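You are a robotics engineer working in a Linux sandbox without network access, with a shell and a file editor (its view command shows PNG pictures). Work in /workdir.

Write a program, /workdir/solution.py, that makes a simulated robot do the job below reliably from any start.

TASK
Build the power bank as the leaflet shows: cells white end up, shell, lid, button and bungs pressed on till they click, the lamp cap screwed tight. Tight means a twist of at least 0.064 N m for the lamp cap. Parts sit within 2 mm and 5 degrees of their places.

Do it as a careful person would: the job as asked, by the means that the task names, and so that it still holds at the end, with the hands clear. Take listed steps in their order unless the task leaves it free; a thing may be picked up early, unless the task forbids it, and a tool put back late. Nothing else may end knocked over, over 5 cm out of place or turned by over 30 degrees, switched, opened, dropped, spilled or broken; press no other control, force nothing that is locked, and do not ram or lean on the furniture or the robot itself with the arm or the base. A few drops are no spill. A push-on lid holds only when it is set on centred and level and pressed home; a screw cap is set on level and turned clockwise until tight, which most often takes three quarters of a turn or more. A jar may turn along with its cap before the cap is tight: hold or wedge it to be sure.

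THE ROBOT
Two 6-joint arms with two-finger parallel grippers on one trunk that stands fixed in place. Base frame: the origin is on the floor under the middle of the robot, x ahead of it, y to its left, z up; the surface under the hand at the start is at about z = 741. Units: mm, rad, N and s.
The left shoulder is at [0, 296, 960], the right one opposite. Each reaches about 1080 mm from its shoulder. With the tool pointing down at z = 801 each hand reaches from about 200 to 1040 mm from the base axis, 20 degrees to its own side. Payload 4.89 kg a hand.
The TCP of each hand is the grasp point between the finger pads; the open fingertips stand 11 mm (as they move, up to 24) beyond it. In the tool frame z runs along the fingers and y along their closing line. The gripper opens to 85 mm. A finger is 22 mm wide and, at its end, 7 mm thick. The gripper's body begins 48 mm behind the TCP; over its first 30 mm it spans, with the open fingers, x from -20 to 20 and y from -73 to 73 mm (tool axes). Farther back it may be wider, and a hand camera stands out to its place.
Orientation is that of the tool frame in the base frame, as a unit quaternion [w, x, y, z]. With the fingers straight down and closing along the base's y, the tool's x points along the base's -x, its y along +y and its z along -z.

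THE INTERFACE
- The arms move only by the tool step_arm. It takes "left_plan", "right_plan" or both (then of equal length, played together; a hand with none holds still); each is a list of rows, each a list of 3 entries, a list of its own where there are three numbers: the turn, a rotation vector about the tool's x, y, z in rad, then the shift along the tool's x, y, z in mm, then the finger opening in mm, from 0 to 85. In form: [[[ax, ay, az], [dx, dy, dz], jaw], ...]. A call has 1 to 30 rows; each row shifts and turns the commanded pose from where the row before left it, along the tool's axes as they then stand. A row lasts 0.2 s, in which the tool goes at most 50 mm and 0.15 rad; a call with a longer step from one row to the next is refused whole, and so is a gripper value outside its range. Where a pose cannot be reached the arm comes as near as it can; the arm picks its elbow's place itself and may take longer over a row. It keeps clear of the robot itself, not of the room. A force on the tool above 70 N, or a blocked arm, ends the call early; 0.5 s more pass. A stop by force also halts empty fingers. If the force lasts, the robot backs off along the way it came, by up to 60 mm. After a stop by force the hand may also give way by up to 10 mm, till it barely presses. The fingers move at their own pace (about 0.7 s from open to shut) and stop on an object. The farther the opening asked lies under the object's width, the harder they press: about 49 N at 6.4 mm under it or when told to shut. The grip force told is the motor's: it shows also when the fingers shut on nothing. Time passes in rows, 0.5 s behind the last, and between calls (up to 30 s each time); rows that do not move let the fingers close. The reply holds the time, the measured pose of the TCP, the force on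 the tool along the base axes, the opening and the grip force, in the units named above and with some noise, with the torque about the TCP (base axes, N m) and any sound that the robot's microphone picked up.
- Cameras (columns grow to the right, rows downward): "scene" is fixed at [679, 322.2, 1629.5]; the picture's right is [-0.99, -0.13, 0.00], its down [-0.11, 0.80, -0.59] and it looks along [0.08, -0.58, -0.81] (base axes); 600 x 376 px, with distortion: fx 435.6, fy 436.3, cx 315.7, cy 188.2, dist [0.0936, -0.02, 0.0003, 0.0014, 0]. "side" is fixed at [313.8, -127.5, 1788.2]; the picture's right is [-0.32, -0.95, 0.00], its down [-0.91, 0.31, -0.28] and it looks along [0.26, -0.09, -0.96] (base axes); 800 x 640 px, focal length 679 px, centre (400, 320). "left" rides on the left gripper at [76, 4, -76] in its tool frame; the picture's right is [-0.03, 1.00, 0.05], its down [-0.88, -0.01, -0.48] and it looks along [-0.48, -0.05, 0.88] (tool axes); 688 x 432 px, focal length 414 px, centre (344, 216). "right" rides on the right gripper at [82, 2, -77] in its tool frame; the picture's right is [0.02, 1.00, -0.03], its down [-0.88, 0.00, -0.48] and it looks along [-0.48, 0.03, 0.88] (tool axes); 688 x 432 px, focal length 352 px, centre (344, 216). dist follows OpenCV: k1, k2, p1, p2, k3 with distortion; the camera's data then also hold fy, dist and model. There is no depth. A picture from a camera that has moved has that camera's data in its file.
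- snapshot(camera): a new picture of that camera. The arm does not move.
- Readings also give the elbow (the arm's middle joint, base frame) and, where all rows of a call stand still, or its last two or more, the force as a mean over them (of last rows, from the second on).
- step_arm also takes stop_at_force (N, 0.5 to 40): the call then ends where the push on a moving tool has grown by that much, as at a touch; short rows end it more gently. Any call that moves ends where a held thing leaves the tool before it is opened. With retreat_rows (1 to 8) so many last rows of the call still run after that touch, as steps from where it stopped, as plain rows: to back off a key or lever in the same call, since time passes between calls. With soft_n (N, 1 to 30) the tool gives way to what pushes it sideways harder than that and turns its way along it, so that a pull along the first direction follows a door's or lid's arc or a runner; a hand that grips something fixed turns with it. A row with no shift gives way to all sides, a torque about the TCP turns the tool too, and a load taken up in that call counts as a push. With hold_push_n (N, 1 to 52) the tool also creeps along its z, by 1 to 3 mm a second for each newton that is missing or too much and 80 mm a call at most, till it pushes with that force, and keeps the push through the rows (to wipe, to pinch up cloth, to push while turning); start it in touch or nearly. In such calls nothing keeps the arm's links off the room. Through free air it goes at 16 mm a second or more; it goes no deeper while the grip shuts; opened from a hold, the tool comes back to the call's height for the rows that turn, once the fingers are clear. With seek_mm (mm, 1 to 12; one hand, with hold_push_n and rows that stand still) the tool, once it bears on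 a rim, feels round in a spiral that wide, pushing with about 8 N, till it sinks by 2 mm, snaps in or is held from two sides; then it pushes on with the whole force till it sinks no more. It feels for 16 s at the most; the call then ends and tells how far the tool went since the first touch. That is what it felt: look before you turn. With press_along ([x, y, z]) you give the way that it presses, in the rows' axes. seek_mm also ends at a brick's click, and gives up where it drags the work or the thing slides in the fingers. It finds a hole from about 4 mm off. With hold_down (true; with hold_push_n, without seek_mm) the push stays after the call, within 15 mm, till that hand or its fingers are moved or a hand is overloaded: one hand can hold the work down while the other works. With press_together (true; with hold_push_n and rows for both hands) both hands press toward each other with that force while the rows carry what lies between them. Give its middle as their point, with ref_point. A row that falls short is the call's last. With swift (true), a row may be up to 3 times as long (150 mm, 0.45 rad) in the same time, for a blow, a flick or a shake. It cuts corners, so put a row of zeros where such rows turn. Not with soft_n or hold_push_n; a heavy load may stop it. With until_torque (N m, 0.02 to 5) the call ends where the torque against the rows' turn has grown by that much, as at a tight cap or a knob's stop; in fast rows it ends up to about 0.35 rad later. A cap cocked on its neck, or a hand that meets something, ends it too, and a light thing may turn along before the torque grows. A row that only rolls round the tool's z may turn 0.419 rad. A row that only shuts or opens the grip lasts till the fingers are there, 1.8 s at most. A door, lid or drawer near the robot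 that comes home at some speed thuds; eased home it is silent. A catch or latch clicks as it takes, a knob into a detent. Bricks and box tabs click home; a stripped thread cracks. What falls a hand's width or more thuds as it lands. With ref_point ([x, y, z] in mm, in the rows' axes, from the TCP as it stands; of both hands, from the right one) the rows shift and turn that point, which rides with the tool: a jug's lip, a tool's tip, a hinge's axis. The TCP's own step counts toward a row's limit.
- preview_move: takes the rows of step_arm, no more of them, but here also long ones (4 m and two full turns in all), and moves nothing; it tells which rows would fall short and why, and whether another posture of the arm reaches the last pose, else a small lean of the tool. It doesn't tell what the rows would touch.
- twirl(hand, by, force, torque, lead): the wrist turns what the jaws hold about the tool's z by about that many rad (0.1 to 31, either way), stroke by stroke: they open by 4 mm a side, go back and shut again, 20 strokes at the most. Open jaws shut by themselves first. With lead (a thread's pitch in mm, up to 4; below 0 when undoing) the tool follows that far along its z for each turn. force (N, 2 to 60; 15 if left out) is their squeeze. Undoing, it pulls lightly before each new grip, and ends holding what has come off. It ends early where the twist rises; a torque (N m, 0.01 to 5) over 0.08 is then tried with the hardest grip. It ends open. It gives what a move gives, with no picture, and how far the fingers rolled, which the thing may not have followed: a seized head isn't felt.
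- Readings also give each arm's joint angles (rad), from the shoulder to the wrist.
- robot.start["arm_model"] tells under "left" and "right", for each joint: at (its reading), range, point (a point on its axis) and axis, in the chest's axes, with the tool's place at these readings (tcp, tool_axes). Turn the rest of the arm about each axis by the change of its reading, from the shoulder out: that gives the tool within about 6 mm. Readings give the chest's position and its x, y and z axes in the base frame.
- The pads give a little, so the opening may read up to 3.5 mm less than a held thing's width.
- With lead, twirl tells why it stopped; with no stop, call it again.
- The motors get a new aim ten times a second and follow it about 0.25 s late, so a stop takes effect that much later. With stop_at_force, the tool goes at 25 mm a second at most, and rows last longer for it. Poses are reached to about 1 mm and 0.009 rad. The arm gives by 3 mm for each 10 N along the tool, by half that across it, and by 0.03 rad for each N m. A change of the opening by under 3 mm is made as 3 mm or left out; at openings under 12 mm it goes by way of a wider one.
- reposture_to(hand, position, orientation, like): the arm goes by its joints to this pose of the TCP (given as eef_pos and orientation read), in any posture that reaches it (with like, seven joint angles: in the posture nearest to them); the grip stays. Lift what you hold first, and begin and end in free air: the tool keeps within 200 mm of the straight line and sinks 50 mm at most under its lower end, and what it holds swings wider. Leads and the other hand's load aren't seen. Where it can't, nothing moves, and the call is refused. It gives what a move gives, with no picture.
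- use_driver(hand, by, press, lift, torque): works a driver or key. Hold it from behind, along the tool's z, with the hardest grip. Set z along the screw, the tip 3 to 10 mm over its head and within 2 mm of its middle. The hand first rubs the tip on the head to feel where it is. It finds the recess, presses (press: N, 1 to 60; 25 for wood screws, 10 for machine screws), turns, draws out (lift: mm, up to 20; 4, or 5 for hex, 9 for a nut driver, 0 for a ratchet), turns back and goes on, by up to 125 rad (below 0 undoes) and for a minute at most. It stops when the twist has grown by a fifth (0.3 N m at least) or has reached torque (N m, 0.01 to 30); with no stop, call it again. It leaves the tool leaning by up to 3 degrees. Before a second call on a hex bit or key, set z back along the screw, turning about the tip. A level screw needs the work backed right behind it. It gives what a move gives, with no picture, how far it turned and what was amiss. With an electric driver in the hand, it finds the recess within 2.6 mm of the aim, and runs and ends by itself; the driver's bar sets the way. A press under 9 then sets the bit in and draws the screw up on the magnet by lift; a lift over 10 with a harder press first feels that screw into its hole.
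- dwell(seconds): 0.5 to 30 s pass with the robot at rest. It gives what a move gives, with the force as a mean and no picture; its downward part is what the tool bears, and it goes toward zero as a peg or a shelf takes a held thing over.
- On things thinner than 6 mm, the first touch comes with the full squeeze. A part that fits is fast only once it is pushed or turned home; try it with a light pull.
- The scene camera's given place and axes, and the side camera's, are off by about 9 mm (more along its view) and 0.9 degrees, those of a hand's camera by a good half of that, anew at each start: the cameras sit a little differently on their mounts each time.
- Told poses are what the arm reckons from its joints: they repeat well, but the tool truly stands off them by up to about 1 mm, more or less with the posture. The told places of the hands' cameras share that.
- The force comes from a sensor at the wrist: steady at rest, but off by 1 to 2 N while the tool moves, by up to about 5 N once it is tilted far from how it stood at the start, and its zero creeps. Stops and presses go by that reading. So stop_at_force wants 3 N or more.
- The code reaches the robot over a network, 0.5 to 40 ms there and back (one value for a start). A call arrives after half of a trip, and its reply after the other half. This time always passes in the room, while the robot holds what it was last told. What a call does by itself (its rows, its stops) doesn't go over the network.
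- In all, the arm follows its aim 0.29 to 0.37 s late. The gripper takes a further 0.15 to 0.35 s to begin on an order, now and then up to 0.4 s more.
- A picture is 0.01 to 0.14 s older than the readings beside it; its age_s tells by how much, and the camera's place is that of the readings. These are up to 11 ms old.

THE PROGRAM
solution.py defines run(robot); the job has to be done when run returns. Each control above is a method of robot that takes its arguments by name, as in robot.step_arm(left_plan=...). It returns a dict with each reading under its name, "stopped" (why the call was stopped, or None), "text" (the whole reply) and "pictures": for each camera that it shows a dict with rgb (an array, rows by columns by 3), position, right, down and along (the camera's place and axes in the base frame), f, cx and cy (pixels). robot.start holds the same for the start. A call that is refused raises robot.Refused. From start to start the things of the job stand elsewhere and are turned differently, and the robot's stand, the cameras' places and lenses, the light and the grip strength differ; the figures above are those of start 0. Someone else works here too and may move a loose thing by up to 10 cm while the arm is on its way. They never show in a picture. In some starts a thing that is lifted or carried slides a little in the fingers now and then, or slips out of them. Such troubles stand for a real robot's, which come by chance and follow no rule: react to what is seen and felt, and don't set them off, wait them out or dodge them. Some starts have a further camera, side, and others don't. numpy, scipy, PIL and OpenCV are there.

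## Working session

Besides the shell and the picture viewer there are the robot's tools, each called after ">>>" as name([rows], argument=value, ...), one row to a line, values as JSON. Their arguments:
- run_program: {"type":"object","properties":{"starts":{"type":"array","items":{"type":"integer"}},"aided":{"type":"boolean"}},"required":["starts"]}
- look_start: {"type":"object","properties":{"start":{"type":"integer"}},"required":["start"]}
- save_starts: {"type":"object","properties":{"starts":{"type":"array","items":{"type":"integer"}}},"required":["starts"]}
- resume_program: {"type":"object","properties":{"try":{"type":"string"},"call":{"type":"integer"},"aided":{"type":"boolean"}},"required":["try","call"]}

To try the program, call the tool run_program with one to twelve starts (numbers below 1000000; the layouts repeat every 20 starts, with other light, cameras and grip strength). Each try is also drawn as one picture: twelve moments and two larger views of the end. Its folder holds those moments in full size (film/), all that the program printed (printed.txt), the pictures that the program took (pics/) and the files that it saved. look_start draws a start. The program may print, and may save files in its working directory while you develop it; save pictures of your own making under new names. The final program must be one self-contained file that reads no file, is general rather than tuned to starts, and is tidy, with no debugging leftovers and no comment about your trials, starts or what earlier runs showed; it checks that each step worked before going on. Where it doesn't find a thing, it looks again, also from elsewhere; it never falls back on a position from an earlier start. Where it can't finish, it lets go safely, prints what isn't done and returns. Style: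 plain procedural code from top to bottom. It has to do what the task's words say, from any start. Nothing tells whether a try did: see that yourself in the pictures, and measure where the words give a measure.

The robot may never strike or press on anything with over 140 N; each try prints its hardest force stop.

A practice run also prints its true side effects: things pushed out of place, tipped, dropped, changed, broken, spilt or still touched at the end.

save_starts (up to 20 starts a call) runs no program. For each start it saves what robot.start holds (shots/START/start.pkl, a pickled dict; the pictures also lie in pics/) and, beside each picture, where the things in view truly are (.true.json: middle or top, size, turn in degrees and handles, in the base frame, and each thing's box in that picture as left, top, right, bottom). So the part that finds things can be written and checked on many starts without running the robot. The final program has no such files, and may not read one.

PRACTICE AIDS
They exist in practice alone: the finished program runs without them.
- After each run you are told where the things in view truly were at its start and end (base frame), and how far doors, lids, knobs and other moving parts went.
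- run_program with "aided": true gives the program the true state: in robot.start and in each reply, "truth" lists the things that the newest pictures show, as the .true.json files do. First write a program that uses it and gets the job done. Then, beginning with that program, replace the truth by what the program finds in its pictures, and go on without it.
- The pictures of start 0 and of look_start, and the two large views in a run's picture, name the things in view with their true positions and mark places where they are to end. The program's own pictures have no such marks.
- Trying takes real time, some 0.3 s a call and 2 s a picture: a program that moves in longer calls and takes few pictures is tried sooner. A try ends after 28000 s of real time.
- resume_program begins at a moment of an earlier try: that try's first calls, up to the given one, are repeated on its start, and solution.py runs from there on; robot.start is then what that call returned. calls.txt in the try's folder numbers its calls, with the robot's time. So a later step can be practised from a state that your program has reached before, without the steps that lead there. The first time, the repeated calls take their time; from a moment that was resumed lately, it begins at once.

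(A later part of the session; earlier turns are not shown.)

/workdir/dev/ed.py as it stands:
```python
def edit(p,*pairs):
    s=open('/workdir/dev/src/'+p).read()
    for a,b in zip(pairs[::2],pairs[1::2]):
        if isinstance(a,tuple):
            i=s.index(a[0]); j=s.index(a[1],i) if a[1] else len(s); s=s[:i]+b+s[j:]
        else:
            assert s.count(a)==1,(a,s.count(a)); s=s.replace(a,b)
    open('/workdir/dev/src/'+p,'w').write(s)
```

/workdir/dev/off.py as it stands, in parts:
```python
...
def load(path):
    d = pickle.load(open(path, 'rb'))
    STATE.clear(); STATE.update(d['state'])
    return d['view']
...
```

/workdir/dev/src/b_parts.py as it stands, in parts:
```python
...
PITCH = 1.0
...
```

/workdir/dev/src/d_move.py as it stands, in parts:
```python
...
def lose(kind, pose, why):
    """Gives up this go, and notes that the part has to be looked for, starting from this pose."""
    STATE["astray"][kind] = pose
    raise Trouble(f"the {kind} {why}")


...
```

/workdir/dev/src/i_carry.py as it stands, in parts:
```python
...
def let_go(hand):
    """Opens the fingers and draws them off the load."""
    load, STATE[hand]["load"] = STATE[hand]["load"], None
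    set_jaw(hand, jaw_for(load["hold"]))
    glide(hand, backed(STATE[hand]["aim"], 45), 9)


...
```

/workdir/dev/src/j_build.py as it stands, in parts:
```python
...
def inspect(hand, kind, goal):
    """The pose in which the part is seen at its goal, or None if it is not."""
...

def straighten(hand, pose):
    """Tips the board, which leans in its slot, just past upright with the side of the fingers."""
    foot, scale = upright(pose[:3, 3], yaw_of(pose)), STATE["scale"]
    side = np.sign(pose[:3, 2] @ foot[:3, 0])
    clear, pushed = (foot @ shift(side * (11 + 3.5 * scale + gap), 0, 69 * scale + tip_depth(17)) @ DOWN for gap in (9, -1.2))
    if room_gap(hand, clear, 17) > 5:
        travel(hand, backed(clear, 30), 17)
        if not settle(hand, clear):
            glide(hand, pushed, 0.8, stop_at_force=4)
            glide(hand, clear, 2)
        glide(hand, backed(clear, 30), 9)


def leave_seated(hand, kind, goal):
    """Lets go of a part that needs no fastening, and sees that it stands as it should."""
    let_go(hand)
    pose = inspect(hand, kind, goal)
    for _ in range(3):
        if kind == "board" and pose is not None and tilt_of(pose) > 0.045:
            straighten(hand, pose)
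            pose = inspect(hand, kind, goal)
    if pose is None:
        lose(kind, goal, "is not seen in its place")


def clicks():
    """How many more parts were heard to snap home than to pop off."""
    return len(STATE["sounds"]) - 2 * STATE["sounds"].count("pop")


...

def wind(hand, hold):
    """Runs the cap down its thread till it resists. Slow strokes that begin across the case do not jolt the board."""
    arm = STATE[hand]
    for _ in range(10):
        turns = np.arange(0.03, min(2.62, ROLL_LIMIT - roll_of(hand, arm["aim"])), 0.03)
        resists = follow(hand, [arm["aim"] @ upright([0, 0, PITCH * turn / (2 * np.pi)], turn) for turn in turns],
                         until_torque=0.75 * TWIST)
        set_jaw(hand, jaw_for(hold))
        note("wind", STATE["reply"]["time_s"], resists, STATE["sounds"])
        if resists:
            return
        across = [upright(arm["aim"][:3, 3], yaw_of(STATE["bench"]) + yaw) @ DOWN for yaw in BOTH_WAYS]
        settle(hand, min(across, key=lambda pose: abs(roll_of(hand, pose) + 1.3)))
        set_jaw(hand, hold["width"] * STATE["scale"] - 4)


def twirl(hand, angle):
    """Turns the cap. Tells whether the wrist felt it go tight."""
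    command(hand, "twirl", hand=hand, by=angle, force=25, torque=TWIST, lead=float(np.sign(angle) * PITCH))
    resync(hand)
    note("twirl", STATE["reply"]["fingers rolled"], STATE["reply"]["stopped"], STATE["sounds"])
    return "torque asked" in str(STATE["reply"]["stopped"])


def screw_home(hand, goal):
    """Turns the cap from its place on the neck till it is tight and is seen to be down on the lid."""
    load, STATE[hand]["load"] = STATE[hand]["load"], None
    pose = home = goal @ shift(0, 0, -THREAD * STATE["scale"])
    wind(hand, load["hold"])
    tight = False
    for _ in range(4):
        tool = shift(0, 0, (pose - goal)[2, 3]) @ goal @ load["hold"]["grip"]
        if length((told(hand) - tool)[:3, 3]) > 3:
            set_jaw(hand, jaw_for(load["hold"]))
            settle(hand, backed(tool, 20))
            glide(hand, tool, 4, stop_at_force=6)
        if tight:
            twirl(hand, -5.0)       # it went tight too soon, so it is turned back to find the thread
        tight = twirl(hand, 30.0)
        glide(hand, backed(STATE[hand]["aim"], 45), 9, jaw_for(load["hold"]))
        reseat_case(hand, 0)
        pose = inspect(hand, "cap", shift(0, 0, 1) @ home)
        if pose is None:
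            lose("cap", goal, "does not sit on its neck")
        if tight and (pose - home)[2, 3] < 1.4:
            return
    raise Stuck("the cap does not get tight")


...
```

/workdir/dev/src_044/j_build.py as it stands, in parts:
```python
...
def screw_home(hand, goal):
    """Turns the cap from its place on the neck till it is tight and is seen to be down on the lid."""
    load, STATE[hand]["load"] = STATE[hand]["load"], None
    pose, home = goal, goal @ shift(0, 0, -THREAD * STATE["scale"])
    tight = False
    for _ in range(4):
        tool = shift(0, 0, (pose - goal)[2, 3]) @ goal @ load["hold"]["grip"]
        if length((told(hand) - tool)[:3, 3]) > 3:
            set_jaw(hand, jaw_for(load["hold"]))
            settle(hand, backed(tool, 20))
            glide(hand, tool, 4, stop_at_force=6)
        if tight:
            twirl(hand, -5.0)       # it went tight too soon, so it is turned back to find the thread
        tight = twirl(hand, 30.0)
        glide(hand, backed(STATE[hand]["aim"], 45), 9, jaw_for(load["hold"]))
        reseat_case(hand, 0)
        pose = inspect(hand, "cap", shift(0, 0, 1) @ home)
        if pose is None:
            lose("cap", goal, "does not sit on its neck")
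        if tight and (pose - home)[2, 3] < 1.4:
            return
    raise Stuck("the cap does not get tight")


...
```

```bash
cd /workdir/dev; cp -r src src_049; python3 - <<'EOF'
from ed import edit
edit('j_build.py',('def straighten','def clicks'),'',('def wind','def twirl'),'','lead=float(np.sign(angle) * PITCH)','lead=float(PITCH * np.sign(angle))','''    wind(hand, load["hold"])
''','','    pose = home = goal @','    pose, home = goal, goal @','''        leave_seated(hand, kind, goal)
''','''        let_go(hand)
        if inspect(hand, kind, goal) is None:
            lose(kind, goal, "is not seen in its place")
''')
EOF
diff -r src src_044 | grep -c '^[<>]'; awk '$1>=335 && $1<=530' ../runs/049_start187/notes.txt | grep -v -E "sighting|ends|examined" | cut -c1-120; awk '$1>=690 && $1<=790' ../runs/049_start187/notes.txt | grep -E "button" | cut -c1-120
```

```text
79
336 last look 0.42
337 grip 0.26 [0.3, -0.8, 0.5]
339 TROUBLE Trouble('the board slipped out of the fingers') stopped in row 12 (right hand): the held thing left the tool
357 free 48 [0.27 0.28 0.37 0.37]
361 board right 0.5 3 cost 12.24 share 0.72 [-4.7 -0.5 -3.1 -0.6  6.9  0.6] z -4.45
366 grip 0.26 [1.9, -1.0, -1.0]
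369 in hand 0.35 0.36 [-1.   0.3  0.5  0.5] 
378 down 0 0 4.74 None
398 free 48 [0.5  0.5  0.52 0.66]
402 board right 0.25 0 cost 3.76 share 0.73 [-3.1 -0.5 -2.2 -1.   6.8 -0. ] z 0.19
407 grip -20.14 [0.6, -0.7, 0.3]
409 TROUBLE Trouble('the board was not gripped as it should be') None None
427 free 48 [0.44 0.46 0.49 0.57]
431 board right -0.2 0 cost 5.7 share 0.91 [-2.9  0.   0.2 -0.1  3.6 -1.1] z 6.13
442 grip 0.26 [0.0, -0.3, 0.7]
445 in hand 0.67 0.78 [-0.  -0.2 -1.  -1.5] 
454 down 0 0 2.04 None
477 board right 1.0 3 cost 12.04 share 0.81 [-0.7 -0.  -0.2 -0.  -0.1 -0.2] z 3.89
482 grip 0.26 [2.7, -1.7, -1.1]
485 in hand 0.57 0.38 [-2.5 -0.2  4.   2.9] 
494 down 0 0 11.19 None
497 in hand 0.55 0.54 [ 1.   0.   0.4 -1.1] 
506 down 0 0 9.93 None
513 down 0 1 13.61 None
523 down 0 -1 13.93 None
777 button right 0 0 cost 1.43 share 0.93 [-0.4 -0.5  0.2  0.   0.   0. ] z 0.55
```

View /workdir/runs/049_start187/film.png

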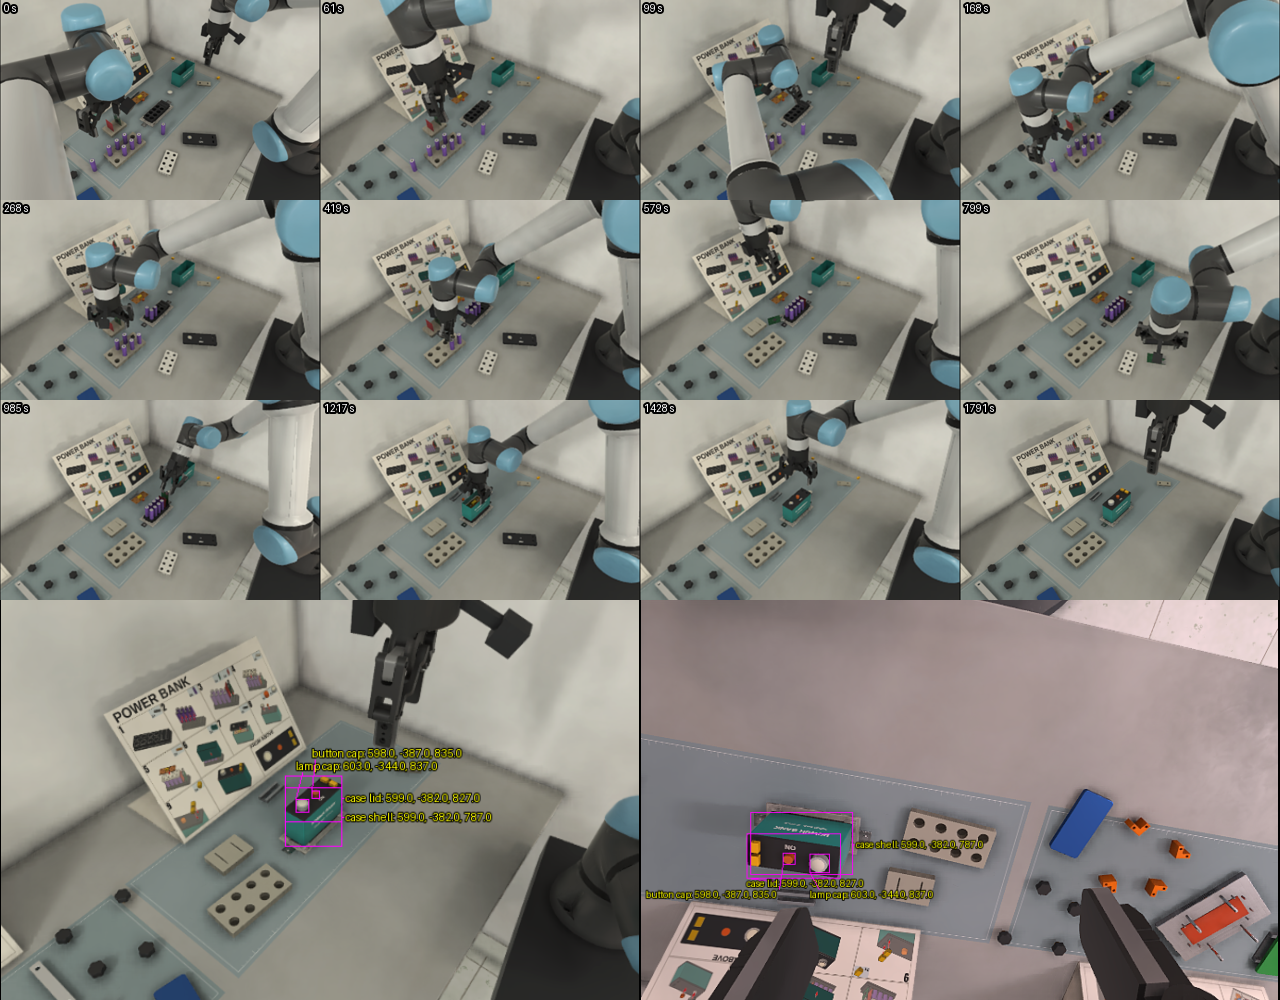

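```bash
cd /workdir/dev; ls; ls src; wc -l src/*; cat build.sh
```

```text
b1.py
b2.py
b3.py
b4.py
b5.py
b6.py
b7.py
b8.py
build.sh
c1.py
c2.py
c3.py
c4.py
c5.py
c6.py
cal1.pkl
cv.py
d1.py
d2.py
d3.py
d4.py
d5.py
d6.py
d7.py
d8.py
e1.py
ed.py
fin.py
h1.py
h2.py
hook.py
k1.py
k2.py
k3.py
lean.py
lib0.py
m1.py
m2.py
m3.py
mats.pkl
mk_things.py
mkresume.py
off.py
p1.py
p2.py
p3.py
p4.py
p5.py
p6.py
p7.py
p8.py
q.py
r1.py
rep.sh
resume.py
roll.py
scene_0.png
scene_12.png
scene_18.png
scene_6.png
sheet.py
show.py
side_0.png
side_12.png
side_16.png
side_4.png
side_8.png
src
src_028
src_043
src_044
src_049
st.py
st2.py
st3.py
st4.py
t1.py
t2.py
t3.py
t4.py
t5.py
t6.py
t7.py
t8.py
t9.py
t_gather.py
t_survey.py
things.pkl
tile.py
tr.py
truth.pkl
truth.py
v.png
v2.png
w.py
z.py
zt.py
a_base.py
b_parts.py
c_arm.py
d_move.py
e_see.py
f_setup.py
g_find.py
h_grasp.py
i_carry.py
j_build.py
   98 src/a_base.py
  171 src/b_parts.py
  140 src/c_arm.py
  180 src/d_move.py
  227 src/e_see.py
  114 src/f_setup.py
  450 src/g_find.py
   86 src/h_grasp.py
  226 src/i_carry.py
  231 src/j_build.py
 1923 total
#!/bin/bash
# build.sh [extra files...] : solution.py = src/*.py + extras
cd /workdir/dev; cat src/*.py "$@" > ../solution.py; python3 -m py_compile ../solution.py && rm -rf ../__pycache__
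```

```bash
cd /workdir/dev; cat src/a_*.py src/b_*.py src/c_*.py
```

```text
"""Builds the power bank on the cell holder that sits in the jig.

Poses are 4 x 4 matrices in mm. The sizes of parts are nominal and grow with the
kit's scale, which is measured on the holder. A part's origin is the middle of
its foot. The bench frame lies on the table under the holder, x to the right and
y away from the robot.
"""
import re

import cv2
import numpy as np
from scipy.optimize import least_squares, minimize
from scipy.spatial.transform import Rotation

STATE = {}


class Trouble(Exception):
    """A step did not go as it should, and may be tried again."""


class Stuck(Exception):
    """The job cannot be finished."""


SETBACKS = (Trouble, ArithmeticError, LookupError, ValueError, cv2.error)       # a poor picture can upset the sums


# ---------------------------------------------------------------- geometry

def shift(x, y, z):
    pose = np.eye(4)
    pose[:3, 3] = x, y, z
    return pose


def spin(x, y, z):
    pose = np.eye(4)
    pose[:3, :3] = cv2.Rodrigues(np.array([x, y, z], float))[0]
    return pose


def invert(pose):
    back = np.eye(4)
    back[:3, :3] = pose[:3, :3].T
    back[:3, 3] = -pose[:3, 3] @ pose[:3, :3]
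    return back


def apply(pose, points):
    return np.asarray(points, float) @ pose[:3, :3].T + pose[:3, 3]


def rotation_vector(pose):
    return Rotation.from_matrix(pose[:3, :3]).as_rotvec()


def yaw_of(pose):
    return np.arctan2(pose[1, 0], pose[0, 0])


def tilt_of(pose):
    return np.arccos(np.clip(pose[2, 2], -1, 1))


def upright(point, yaw):
    return shift(*point) @ spin(0, 0, yaw)


def length(vector):
    return np.linalg.norm(vector, axis=-1)


def unit(vector):
    return vector / np.maximum(length(vector), 1e-9)[..., None]


def box(size_x, size_y, low, high, x=0.0, y=0.0):
    return np.array([[x + i * size_x, y + j * size_y, z]
                     for z in (low, high) for i, j in ((-.5, -.5), (.5, -.5), (.5, .5), (-.5, .5))])


def rectangle(size_x, size_y, z, x=0.0, y=0.0):
    return box(size_x, size_y, z, z, x, y)[:4]


def circle(radius, z, x=0.0, y=0.0):
    angles = np.arange(24) * np.pi / 12
    return np.stack([x + radius * np.cos(angles), y + radius * np.sin(angles), np.full(24, float(z))], 1)


def drum(radius, low, high, x=0.0, y=0.0):
    return np.vstack([circle(radius, low, x, y), circle(radius, high, x, y)])


DOWN = spin(0, np.pi, 0)


# ---------------------------------------------------------------- the parts

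def loop(points, colour, sign=1, **more):
    """A convex outline; sign tells whether its inside is higher (1) or lower (-1) in that channel.

    It shows from above (facing 1, as flat ones do unless told otherwise), from below (-1) or from all sides (0).
    """
    return {"points": points, "channel": colour, "sign": sign, "facing": int(np.ptp(points[:, 2]) == 0), **more}


def solid(size_x, size_y, low, high, x=0.0, y=0.0, radius=0.0):
    """An upright block with rounded corners."""
    return x, y, (low + high) / 2, size_x / 2, size_y / 2, (high - low) / 2, radius


def post(radius, low, high, x=0.0, y=0.0):
    return solid(2 * radius, 2 * radius, low, high, x, y, radius)


STEEP, FLAT = (0, -.2, .25), (.5, .75, -.45, 1.0)      # tilts of the tool; those above 0 lift the camera


def hold(width, low, high, points=((0, 0),), yaws=(0,), tilts=STEEP + FLAT[:2], asides=(0,), cost=0, **more):
    """Places for the pads, which reach down to low on faces that end at high.

    spare: how much wider the fingers open; squeeze: how much narrower they shut;
    fetch: it serves only to bring the part nearer; frame: the part is turned by this first.
    """
    return [{"width": width, "low": low, "high": high, "point": point, "yaw": yaw, "tilt": tilt, "aside": aside,
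             "cost": cost + 8 * abs(tilt) + 0.1 * abs(aside), "spare": 12, "squeeze": 20, "fetch": False,
             "frame": np.eye(4), **more} for point in points for yaw in yaws for tilt in tilts for aside in asides]


CELL_GRID = [(x, y) for x in (-37.5, -12.5, 12.5, 37.5) for y in (-13, 13)]
CELLS_X = -17.25        # the middle of the cells on the holder, whose origin is level with its sockets' floors
HOLDER_TOP = 12.1
NECK_X = -42.2          # the lamp's neck on the lid
STANDING = np.eye(4)
ON_END, ON_SIDE = spin(0, np.pi / 2, 0), spin(-np.pi / 2, 0, 0)
BOTH_WAYS, ACROSS, ALL_ROUND = (0, np.pi), (np.pi / 2, -np.pi / 2), np.arange(24) * np.pi / 12
CARDS, SMALL = ("divider", "board"), ("button", "cap", "bung")
WARM = ("divider", "plate", "button", "bung")       # their colours may pass for each other
PORTS = [loop(rectangle(5, 12, 73, 0, y), "grey", -1, round=1) for y in (-12, 12)]
POCKETS = [loop(circle(10.4, 0, x, y), "grey", -1, facing=-1) for x, y in CELL_GRID]
HOLLOW = [loop(circle(13.9, 0), "grey", facing=-1), loop(circle(9.6, 0), "grey", -1, facing=-1)]
SLANTS, LEANS = (-1.1, -.9, -.7, .7, .9, 1.1), (-1.3, -1.1, -.5, .5, 1.1, 1.3)

# count: how many the power bank takes; hull: the body as it shows; solids: the room it takes up;
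# turns: the turns that leave it the same; colour: its paint; coat: the painted bodies, if not the hull;
# sought: the ways of lying in which the paint finds it at a glance; rests: how it may be laid on the table;
# leans: the slants from which it tips back onto its foot;
# loops: the outlines that show on it as it stands; held: those that show elsewhere, if they differ;
# ends: a channel, places high and low in it that tell its ends apart, and the way they face; holds: where to take it.
PARTS = {
    "holder": {
        "count": 1, "hull": box(135.6, 50, 0, HOLDER_TOP), "turns": (0,),
        "solids": [solid(135.6, 50, 0, HOLDER_TOP), solid(156, 74, -12, 4), solid(200, 22, -12, -2)],
        "loops": [loop(circle(6.05, 0, x + CELLS_X, y), "grey", well=(HOLDER_TOP, 8.6)) for x, y in CELL_GRID]},
    "shell": {
        "count": 1, "hull": box(141, 55, 0, 80), "turns": BOTH_WAYS,
        "colour": "teal", "sought": [STANDING, ON_SIDE], "rests": [STANDING, ON_SIDE],
        "solids": [solid(141, 2, 0, 80, 0, y) for y in (-26.5, 26.5)] + [solid(2, 55, 0, 80, x) for x in (-69.5, 69.5)],
        "loops": [loop(box(141, 55, 0, 80), "teal")],
        "holds": hold(55, 60, 80)
        + [way for rim, frame in ((80, STANDING), (0, DOWN)) for depth, cost in ((22, 0), (13, 4))
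           for way in hold(2, rim - depth, rim, [(69.5, 0)], ACROSS, SLANTS, (0, -5, 5), cost,
                           spare=16, fetch=True, frame=frame)]
        + [way for side in (-1, 1) for way in hold(80, 5, 27.5, [(x, 40 * side) for x in (0, -40, 40)], BOTH_WAYS,
                                                   fetch=True, frame=spin(-side * np.pi / 2, 0, 0))]
        + hold(55, 60, 80, [(-45, 0), (45, 0)], cost=3, fetch=True)},
    "lid": {
        "count": 1, "hull": box(141, 55.5, 6, 11.5), "turns": (0,),
        "colour": "black", "coat": [box(140, 54.5, 1, 11.5)], "rests": [STANDING, DOWN], "leans": LEANS,
        "solids": [solid(141, 55.5, 0, 11.5), post(8.5, 11, 17, NECK_X), post(2.5, 11, 17, 4.5)],
        "loops": [loop(box(141, 55.5, 6, 11.5), "grey", -1, round=4, facing=1), loop(circle(8.45, 17, NECK_X), "grey"),
                  loop(np.vstack([box(141, 55.5, 6, 11.5), rectangle(136, 50.5, 0)]), "grey", -1, round=4, facing=-1)],
        "ends": ("grey", circle(5.5, 17, NECK_X), circle(19, 11.5, NECK_X), 1),
        "holds": hold(55, 6, 11.5, yaws=BOTH_WAYS) + hold(55, 4, 11.5, [(-40, 0), (40, 0)], BOTH_WAYS, cost=3, fetch=True)},
    "spacer": {
        "count": 1, "hull": box(99.2, 49.3, 0, 10), "turns": BOTH_WAYS, "rests": [STANDING, DOWN], "leans": LEANS,
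        "solids": [solid(99.2, 49.3, 0, 10), post(2, 10, 16, -25), post(2, 10, 16, 25)],
        "loops": POCKETS + [loop(circle(5.45, 10, x, y), "grey", -1) for x, y in CELL_GRID],
        "held": POCKETS + [loop(circle(5.45, 10, x, y), "grey", 0) for x, y in CELL_GRID]
        + [loop(box(99, 49, 0, 10), "grey", 0, round=4)],
        "ends": ("grey", circle(3, 0), circle(8, 0, 12.5, 13), -1),
        "holds": hold(49, 2.5, 10) + hold(49, 2.5, 10, [(-30, 0), (30, 0)], cost=3, fetch=True)},
    "plate": {
        "count": 1, "hull": np.vstack([box(91.3, 39.7, 0, 1.7), box(21.6, 13.7, 2, 9.9)]), "turns": BOTH_WAYS,
        "colour": "orange", "coat": [box(91.3, 39.7, 0, 1.7)], "sought": [STANDING],
        "rests": [STANDING, DOWN], "leans": LEANS,
        "solids": [solid(91.3, 39.7, 0, 1.7), solid(21.6, 13.7, 0, 10)],
        "loops": [loop(box(91.3, 39.7, 0, 1.7), "warm", round=4), loop(box(21.6, 13.7, 2, 9.9), "lemon", round=2, facing=1)],
        "ends": ("lemon", circle(4, 9.9), circle(4, 1.7, 36), 1),
        "holds": hold(14, 3.8, 10) + hold(21.8, 3.8, 10, yaws=ACROSS[:1], cost=2)
        + hold(39.7, 0, 1.7, [(-34, 0), (0, 0), (34, 0)], tilts=(0,), cost=12, squeeze=4, fetch=True)},
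    "cell": {
        "count": 8, "hull": drum(9, 0, 65), "turns": ALL_ROUND, "colour": "purple", "rests": [STANDING, ON_END],
        "solids": [post(9, 0, 65)],
        "loops": [loop(drum(9, 0.5, 64), "purple"), loop(circle(7.15, 64), "grey")],
        "ends": ("grey", circle(5.4, 64), circle(1.2, 64.5), 1),
        "holds": hold(18, 46, 64, asides=(0, -5.5, 5.5), spare=9)
        + hold(18, 26, 40, tilts=(0,), cost=5, spare=9, fetch=True)
        + hold(65, -5, 5, [(0, 32.5)], BOTH_WAYS, asides=(0, -6, 6), cost=5, fetch=True, frame=ON_SIDE)},
    "divider": {
        "count": 1, "hull": box(1.8, 42, 0, 62), "turns": BOTH_WAYS,
        "colour": "red", "sought": [STANDING], "rests": [ON_END],
        "solids": [solid(1.8, 42, 0, 62)],
        "loops": [loop(box(1.8, 42, 0, 62), "red")],
        "holds": hold(42, 42, 62, asides=(0, -4, 4), squeeze=2.5)
        + hold(42, 10, 30, tilts=(0,), cost=5, squeeze=2.5, fetch=True)
        + hold(62, -5, 5, [(0, 31)], tilts=(0,), cost=8, squeeze=2.5, fetch=True, frame=ON_SIDE)},
    "board": {
        "count": 1, "hull": box(7, 42, 0, 73), "turns": BOTH_WAYS,
        "colour": "green", "coat": [box(1.6, 41.6, 0, 66)], "rests": [ON_END],
        "solids": [solid(7, 42, 0, 73)],
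        "loops": PORTS, "held": PORTS + [loop(box(1.6, 41.6, 0, 60), "green", round=2)],
        "ends": ("green", box(0, 24, 1, 3), box(0, 24, 63, 65), 0),
        "holds": hold(41.6, 46, 66) + hold(41.6, 10, 30, tilts=(0,), cost=5, fetch=True)
        + hold(73, -5, 5, [(0, 36.5)], tilts=(0,), cost=8, fetch=True, frame=ON_SIDE)},
    "cap": {
        "count": 1, "hull": drum(14, 0, 11), "turns": ALL_ROUND, "rests": [STANDING, ON_END], "leans": (.4, .7),
        "solids": [post(14, 0, 15)],
        "loops": HOLLOW + [loop(circle(13.9, 11), "grey")],
        "held": HOLLOW + [loop(drum(13.9, 0, 11), "grey", 0), loop(circle(13.9, 11), "grey", 0)],
        "ends": ("grey", circle(11.5, 0), circle(6, 0), -1),
        "holds": hold(27.7, 3.5, 11, tilts=(0,)) + hold(27.7, 2.5, 11, tilts=STEEP + FLAT, fetch=True)},
    "button": {
        "count": 1, "hull": drum(7.15, 0, 9.6), "turns": ALL_ROUND,
        "colour": "orange", "sought": [STANDING], "rests": [STANDING, ON_END], "leans": (.3, .55),
        "solids": [post(7.15, 0, 9.6)],
        "loops": [loop(drum(7.15, 0, 9.6), "warm")],
        "ends": ("grey", circle(5.4, 0), circle(1, 0), -1),
        "holds": hold(14.8, 3, 9.6, tilts=STEEP) + hold(14.8, 2, 7.6, tilts=STEEP + FLAT, asides=(0, -5, 5), fetch=True)},
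    "bung": {
        "count": 2, "hull": box(12, 18, 4.8, 12.8), "turns": BOTH_WAYS,
        "colour": "yellow", "coat": [box(11.6, 17.4, 4.8, 12.8), box(5.5, 12, 0, 4.8)],
        "sought": [STANDING], "rests": [STANDING, ON_END, ON_SIDE],
        "solids": [solid(11.6, 17.4, 0, 12.8, radius=1.5)],
        "loops": [loop(box(11.6, 17.4, 5.1, 12.6), "warm", round=2)],
        "holds": hold(11.4, 6.5, 12.8, yaws=ACROSS[:1], tilts=STEEP, asides=(0, -3, 3))
        + [way for width, yaw, cost in ((11.4, np.pi / 2, 0), (17.4, 0, 0), (19.8, .58, 5), (19.8, -.58, 5))
           for way in hold(width, 4, 12.8, yaws=(yaw,), tilts=STEEP + FLAT, cost=cost, fetch=True)]},
}


def stage(kind, place, entry, seated, push, finish=None):
    """A part's place on the holder; how far above it the part can first touch, and lies when it has gone in;
    the force that guides it in; how it is made fast."""
    return {"kind": kind, "place": place, "entry": entry, "seated": seated, "push": push, "finish": finish}


GOES = 12               # how often a step is tried
PROBES = ((0, 0), (0, 0), (0, 1), (0, -1), (1, 0), (-1, 0), (0, 0), (1, 1), (-1, -1), (1, -1), (-1, 1), (2.2, 0), (-2.2, 0),
          (0, 2.2), (0, -2.2))
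PUSHES = (14, 22, 28, 34, 40, 46, 52)       # N; the last two are more than a grip holds
TWIST = 0.16            # N m; well over what the cap needs, as the wrist's reading is noisy
THREAD = 3.2            # how far the cap sinks as it is screwed on
PITCH = 1.0
STEPS = [stage("cell", (x + CELLS_X, y, 0), HOLDER_TOP, 4, 10) for x, y in CELL_GRID] + [
    stage("divider", (38, 0, 0), HOLDER_TOP, 4, 5),
    stage("board", (56, 0, 0), HOLDER_TOP, 4, 8),
    stage("spacer", (CELLS_X, 0, 57), 8, 2.5, 8),
    stage("plate", (CELLS_X, 0, 67), 6, 2.5, 6),
    stage("shell", (0, 0, 0), 74, 4, 10, "click"),
    stage("lid", (0.2, 0, 74), 6, 3.5, 8, "click"),
    stage("button", (4.7, 0, 86), 4.5, 2.8, 4, "click"),
    stage("cap", (NECK_X + 0.3, 0, 89.5), 1.5, 1, 3, "screw"),
    stage("bung", (56, -12, 81.7), 5, 7, 4, "click"),
    stage("bung", (56, 12, 81.7), 5, 7, 4, "click")]


# ---------------------------------------------------------------- the arms and the room

OTHER = {"left": "right", "right": "left"}
WALL_X = 440            # the side wall in the bench frame
WALL_Y = 400            # the back wall
FRONT_Y = -380          # the table's front edge
NEXT_X = -420           # where the things of the job next to this one begin
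EASEL = shift(0, 175, 0) @ spin(1.12, 0, 0)     # a plane just before the leaflets of both jobs
PADS = np.array([[0, -15, 20], [0, 15, 20], [0, 0, -20]])       # points by which two poses of the hand are compared
TRUNK_X = 150           # the front of the robot's trunk in the base frame
ROLL_LIMIT = 2.97
SPLAY = 0.074           # how far the arm gives outward for each newton that it pushes down
GIVE = 0.25             # how far it is moved for each newton that pushes it sideways
TRANSIT = 135           # height over the table at which the empty hand travels
CARRY = 42              # least height of a load, which is carried low in case it should fall
DETOURS = [(x, y, z) for z in (270, 190) for y in (-150, -50, 50) for x in (0, -150, 100, -300)]
LOOK_BACK = 60          # how far behind its place the hand stops for a close look


def read_arm(start, hand):
    """The arm's link lengths and its camera's mount, from the robot's own data."""
    model = start["arm_model"][hand]
    chest = told_pose(start, hand)[:3, 3] - model["tcp"]
    points = np.array(model["point"]) + chest
    across, link = np.array(model["axis"][1]), np.array(model["axis"][5])
    tool = shift(*(np.array(model["tcp"]) + chest))
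    tool[:3, :3] = np.array(model["tool_axes"]).T

    def span(i, j):
        return length(np.cross(points[j] - points[i], across))

    return {"base": points[0], "upper": span(1, 3), "fore": span(3, 4),
            "offset": (points[5] - points[0]) @ across, "link": abs((points[6] - points[5]) @ link),
            "hand": (tool[:3, 3] - points[5]) @ tool[:3, 2], "aim": tool, "sent": tool, "trim": np.eye(4), "jaw": 85.0,
            "mount": invert(tool) @ camera_pose(start["pictures"][hand]), "error": np.eye(4),
            "load": None, "trail": [], "shy": 0}


def told_pose(reply, hand):
    w, x, y, z = reply[hand + "_orientation"]
    pose = shift(*reply[hand + "_eef_pos"])
    pose[:3, :3] = Rotation.from_quat([x, y, z, w]).as_matrix()
    return pose


def wrist_axes(hand, point, along):
    """The wrist's centre, the arm plane's two level axes and the direction of the wrist link."""
    arm = STATE[hand]
    wrist = point - arm["hand"] * along
    out = wrist - arm["base"]
    heading = np.arctan2(out[1], out[0]) - np.arcsin(np.clip(arm["offset"] / length(out[:2]), -1, 1))
    ahead = np.array([np.cos(heading), np.sin(heading), 0])
    across = np.array([-ahead[1], ahead[0], 0])
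    return wrist, ahead, across, unit(np.cross(along, across))


def roll_of(hand, pose):
    link = wrist_axes(hand, pose[:3, 3], pose[:3, 2])[3]
    return np.arctan2(link @ pose[:3, 1], -link @ pose[:3, 0])


def rolled_pose(hand, point, along, roll):
    link = wrist_axes(hand, point, along)[3]
    x = -np.cos(roll) * link - np.sin(roll) * np.cross(along, link)
    pose = shift(*point)
    pose[:3, :3] = np.stack([x, np.cross(along, x), along], 1)
    return pose


def arm_balls(hand, pose):
    """Balls (x, y, z, radius) that wrap the arm, and the reach in mm that it has to spare."""
    arm = STATE[hand]
    wrist, ahead, across, link = wrist_axes(hand, pose[:3, 3], pose[:3, 2])
    inward = across * np.sign(arm["offset"])
    end = wrist - arm["link"] * link - arm["offset"] * across
    reach = length(end - arm["base"])
    way = (end - arm["base"]) / reach
    part = min((reach ** 2 + arm["upper"] ** 2 - arm["fore"] ** 2) / (2 * reach), arm["upper"])
    elbow = arm["base"] + part * way + np.sqrt(max(arm["upper"] ** 2 - part ** 2, 0)) * np.cross(way, across)
    balls = [[*(elbow + t * (end - elbow)), 48] for t in (.2, .4, .6, .8)]
    balls += [[*(elbow + t * inward), 62] for t in (7, 140)]
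    balls += [[*(end + t * inward), 48] for t in (-8, 65, 134)]
    balls += [[*(wrist + t * pose[:3, 2]), 48] for t in (-15, 45, 100)]
    return np.array(balls), min(arm["upper"] + arm["fore"] - reach, reach - 200)


def tip_depth(jaw):
    """How far the fingertips stand beyond the TCP at this opening."""
    return np.sqrt(57.15 ** 2 - (jaw / 2 - 5.4) ** 2) - 32.5


def hand_balls(jaw):
    """Balls in the tool frame that wrap the fingers, the gripper's body and the camera."""
    tip, half = tip_depth(jaw), jaw / 2
    balls = [[0, 0, -88, 40], [0, 0, -120, 42], [92, 0, -95, 34], [55, 0, -110, 16]]
    for side in (-1, 1):
        balls += [[x, side * (half + 3.5), tip - z, 3.5] for x in (-7.5, 0, 7.5) for z in (3.5, 14, 25)]
        balls += [[0, side * (half + 7), tip - 22, 8], [0, side * (half + 12), tip - 42, 13],
                  [0, side * (half / 2 + 31), -62, 21], [0, side * (half / 2 + 4), tip - 58, 19]]
    return np.array(balls, float)


def moved_balls(pose, balls):
    return np.column_stack([apply(pose, balls[:, :3]), balls[:, 3]])


def note_parked(hand):
    """Notes the room that an arm takes up while the other one works."""
    pose = STATE[hand]["aim"]
    STATE[hand]["parked"] = np.vstack([arm_balls(hand, pose)[0], moved_balls(pose, hand_balls(85.0))])


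def box_gap(balls, pose, low, high):
    """The least distance from the balls to a box given by its corners in its own frame."""
    local = apply(invert(pose), balls[:, :3])
    outside = np.maximum(np.array(low) - local, local - np.array(high))
    return (length(np.maximum(outside, 0)) + np.minimum(outside.max(1), 0) - balls[:, 3]).min()


def room_gap(hand, pose, jaw, load=None):
    """The clearance in mm of arm, hand and load from the room and the robot; below 0 if out of reach."""
    links, spare = arm_balls(hand, pose)
    if spare < 6 or abs(roll_of(hand, pose)) > ROLL_LIMIT or pose[2, 2] > -0.39:
        return -100.0
    gripper = moved_balls(pose, hand_balls(jaw))
    parked = STATE[OTHER[hand]]["parked"]
    balls = np.vstack([links, gripper] + ([] if load is None else [moved_balls(pose, load)]))
    gaps = [(length(a[:, None, :3] - b[:, :3]) - a[:, 3:] - b[:, 3]).min() - margin
            for a, b, margin in ((balls, parked, 25), (gripper, links[:9], 10))]
    height = (links[:, 2] - links[:, 3]).min() - STATE["table"]
    gaps += [height - 40, (balls[6:, 0] - balls[6:, 3]).min() - TRUNK_X]
    if height < TRANSIT:
        gaps.append(things_gap(links, STATE["things"]) - 5)
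    if "bench" in STATE:
        local = moved_balls(invert(STATE["bench"]), balls)
        gaps += [(WALL_X - local[:, 0] - local[:, 3]).min(), (WALL_Y - local[:, 1] - local[:, 3]).min(),
                 box_gap(balls, *STATE["leaflet"]), box_gap(balls, *STATE["next leaflet"])]
    return min(gaps)
```

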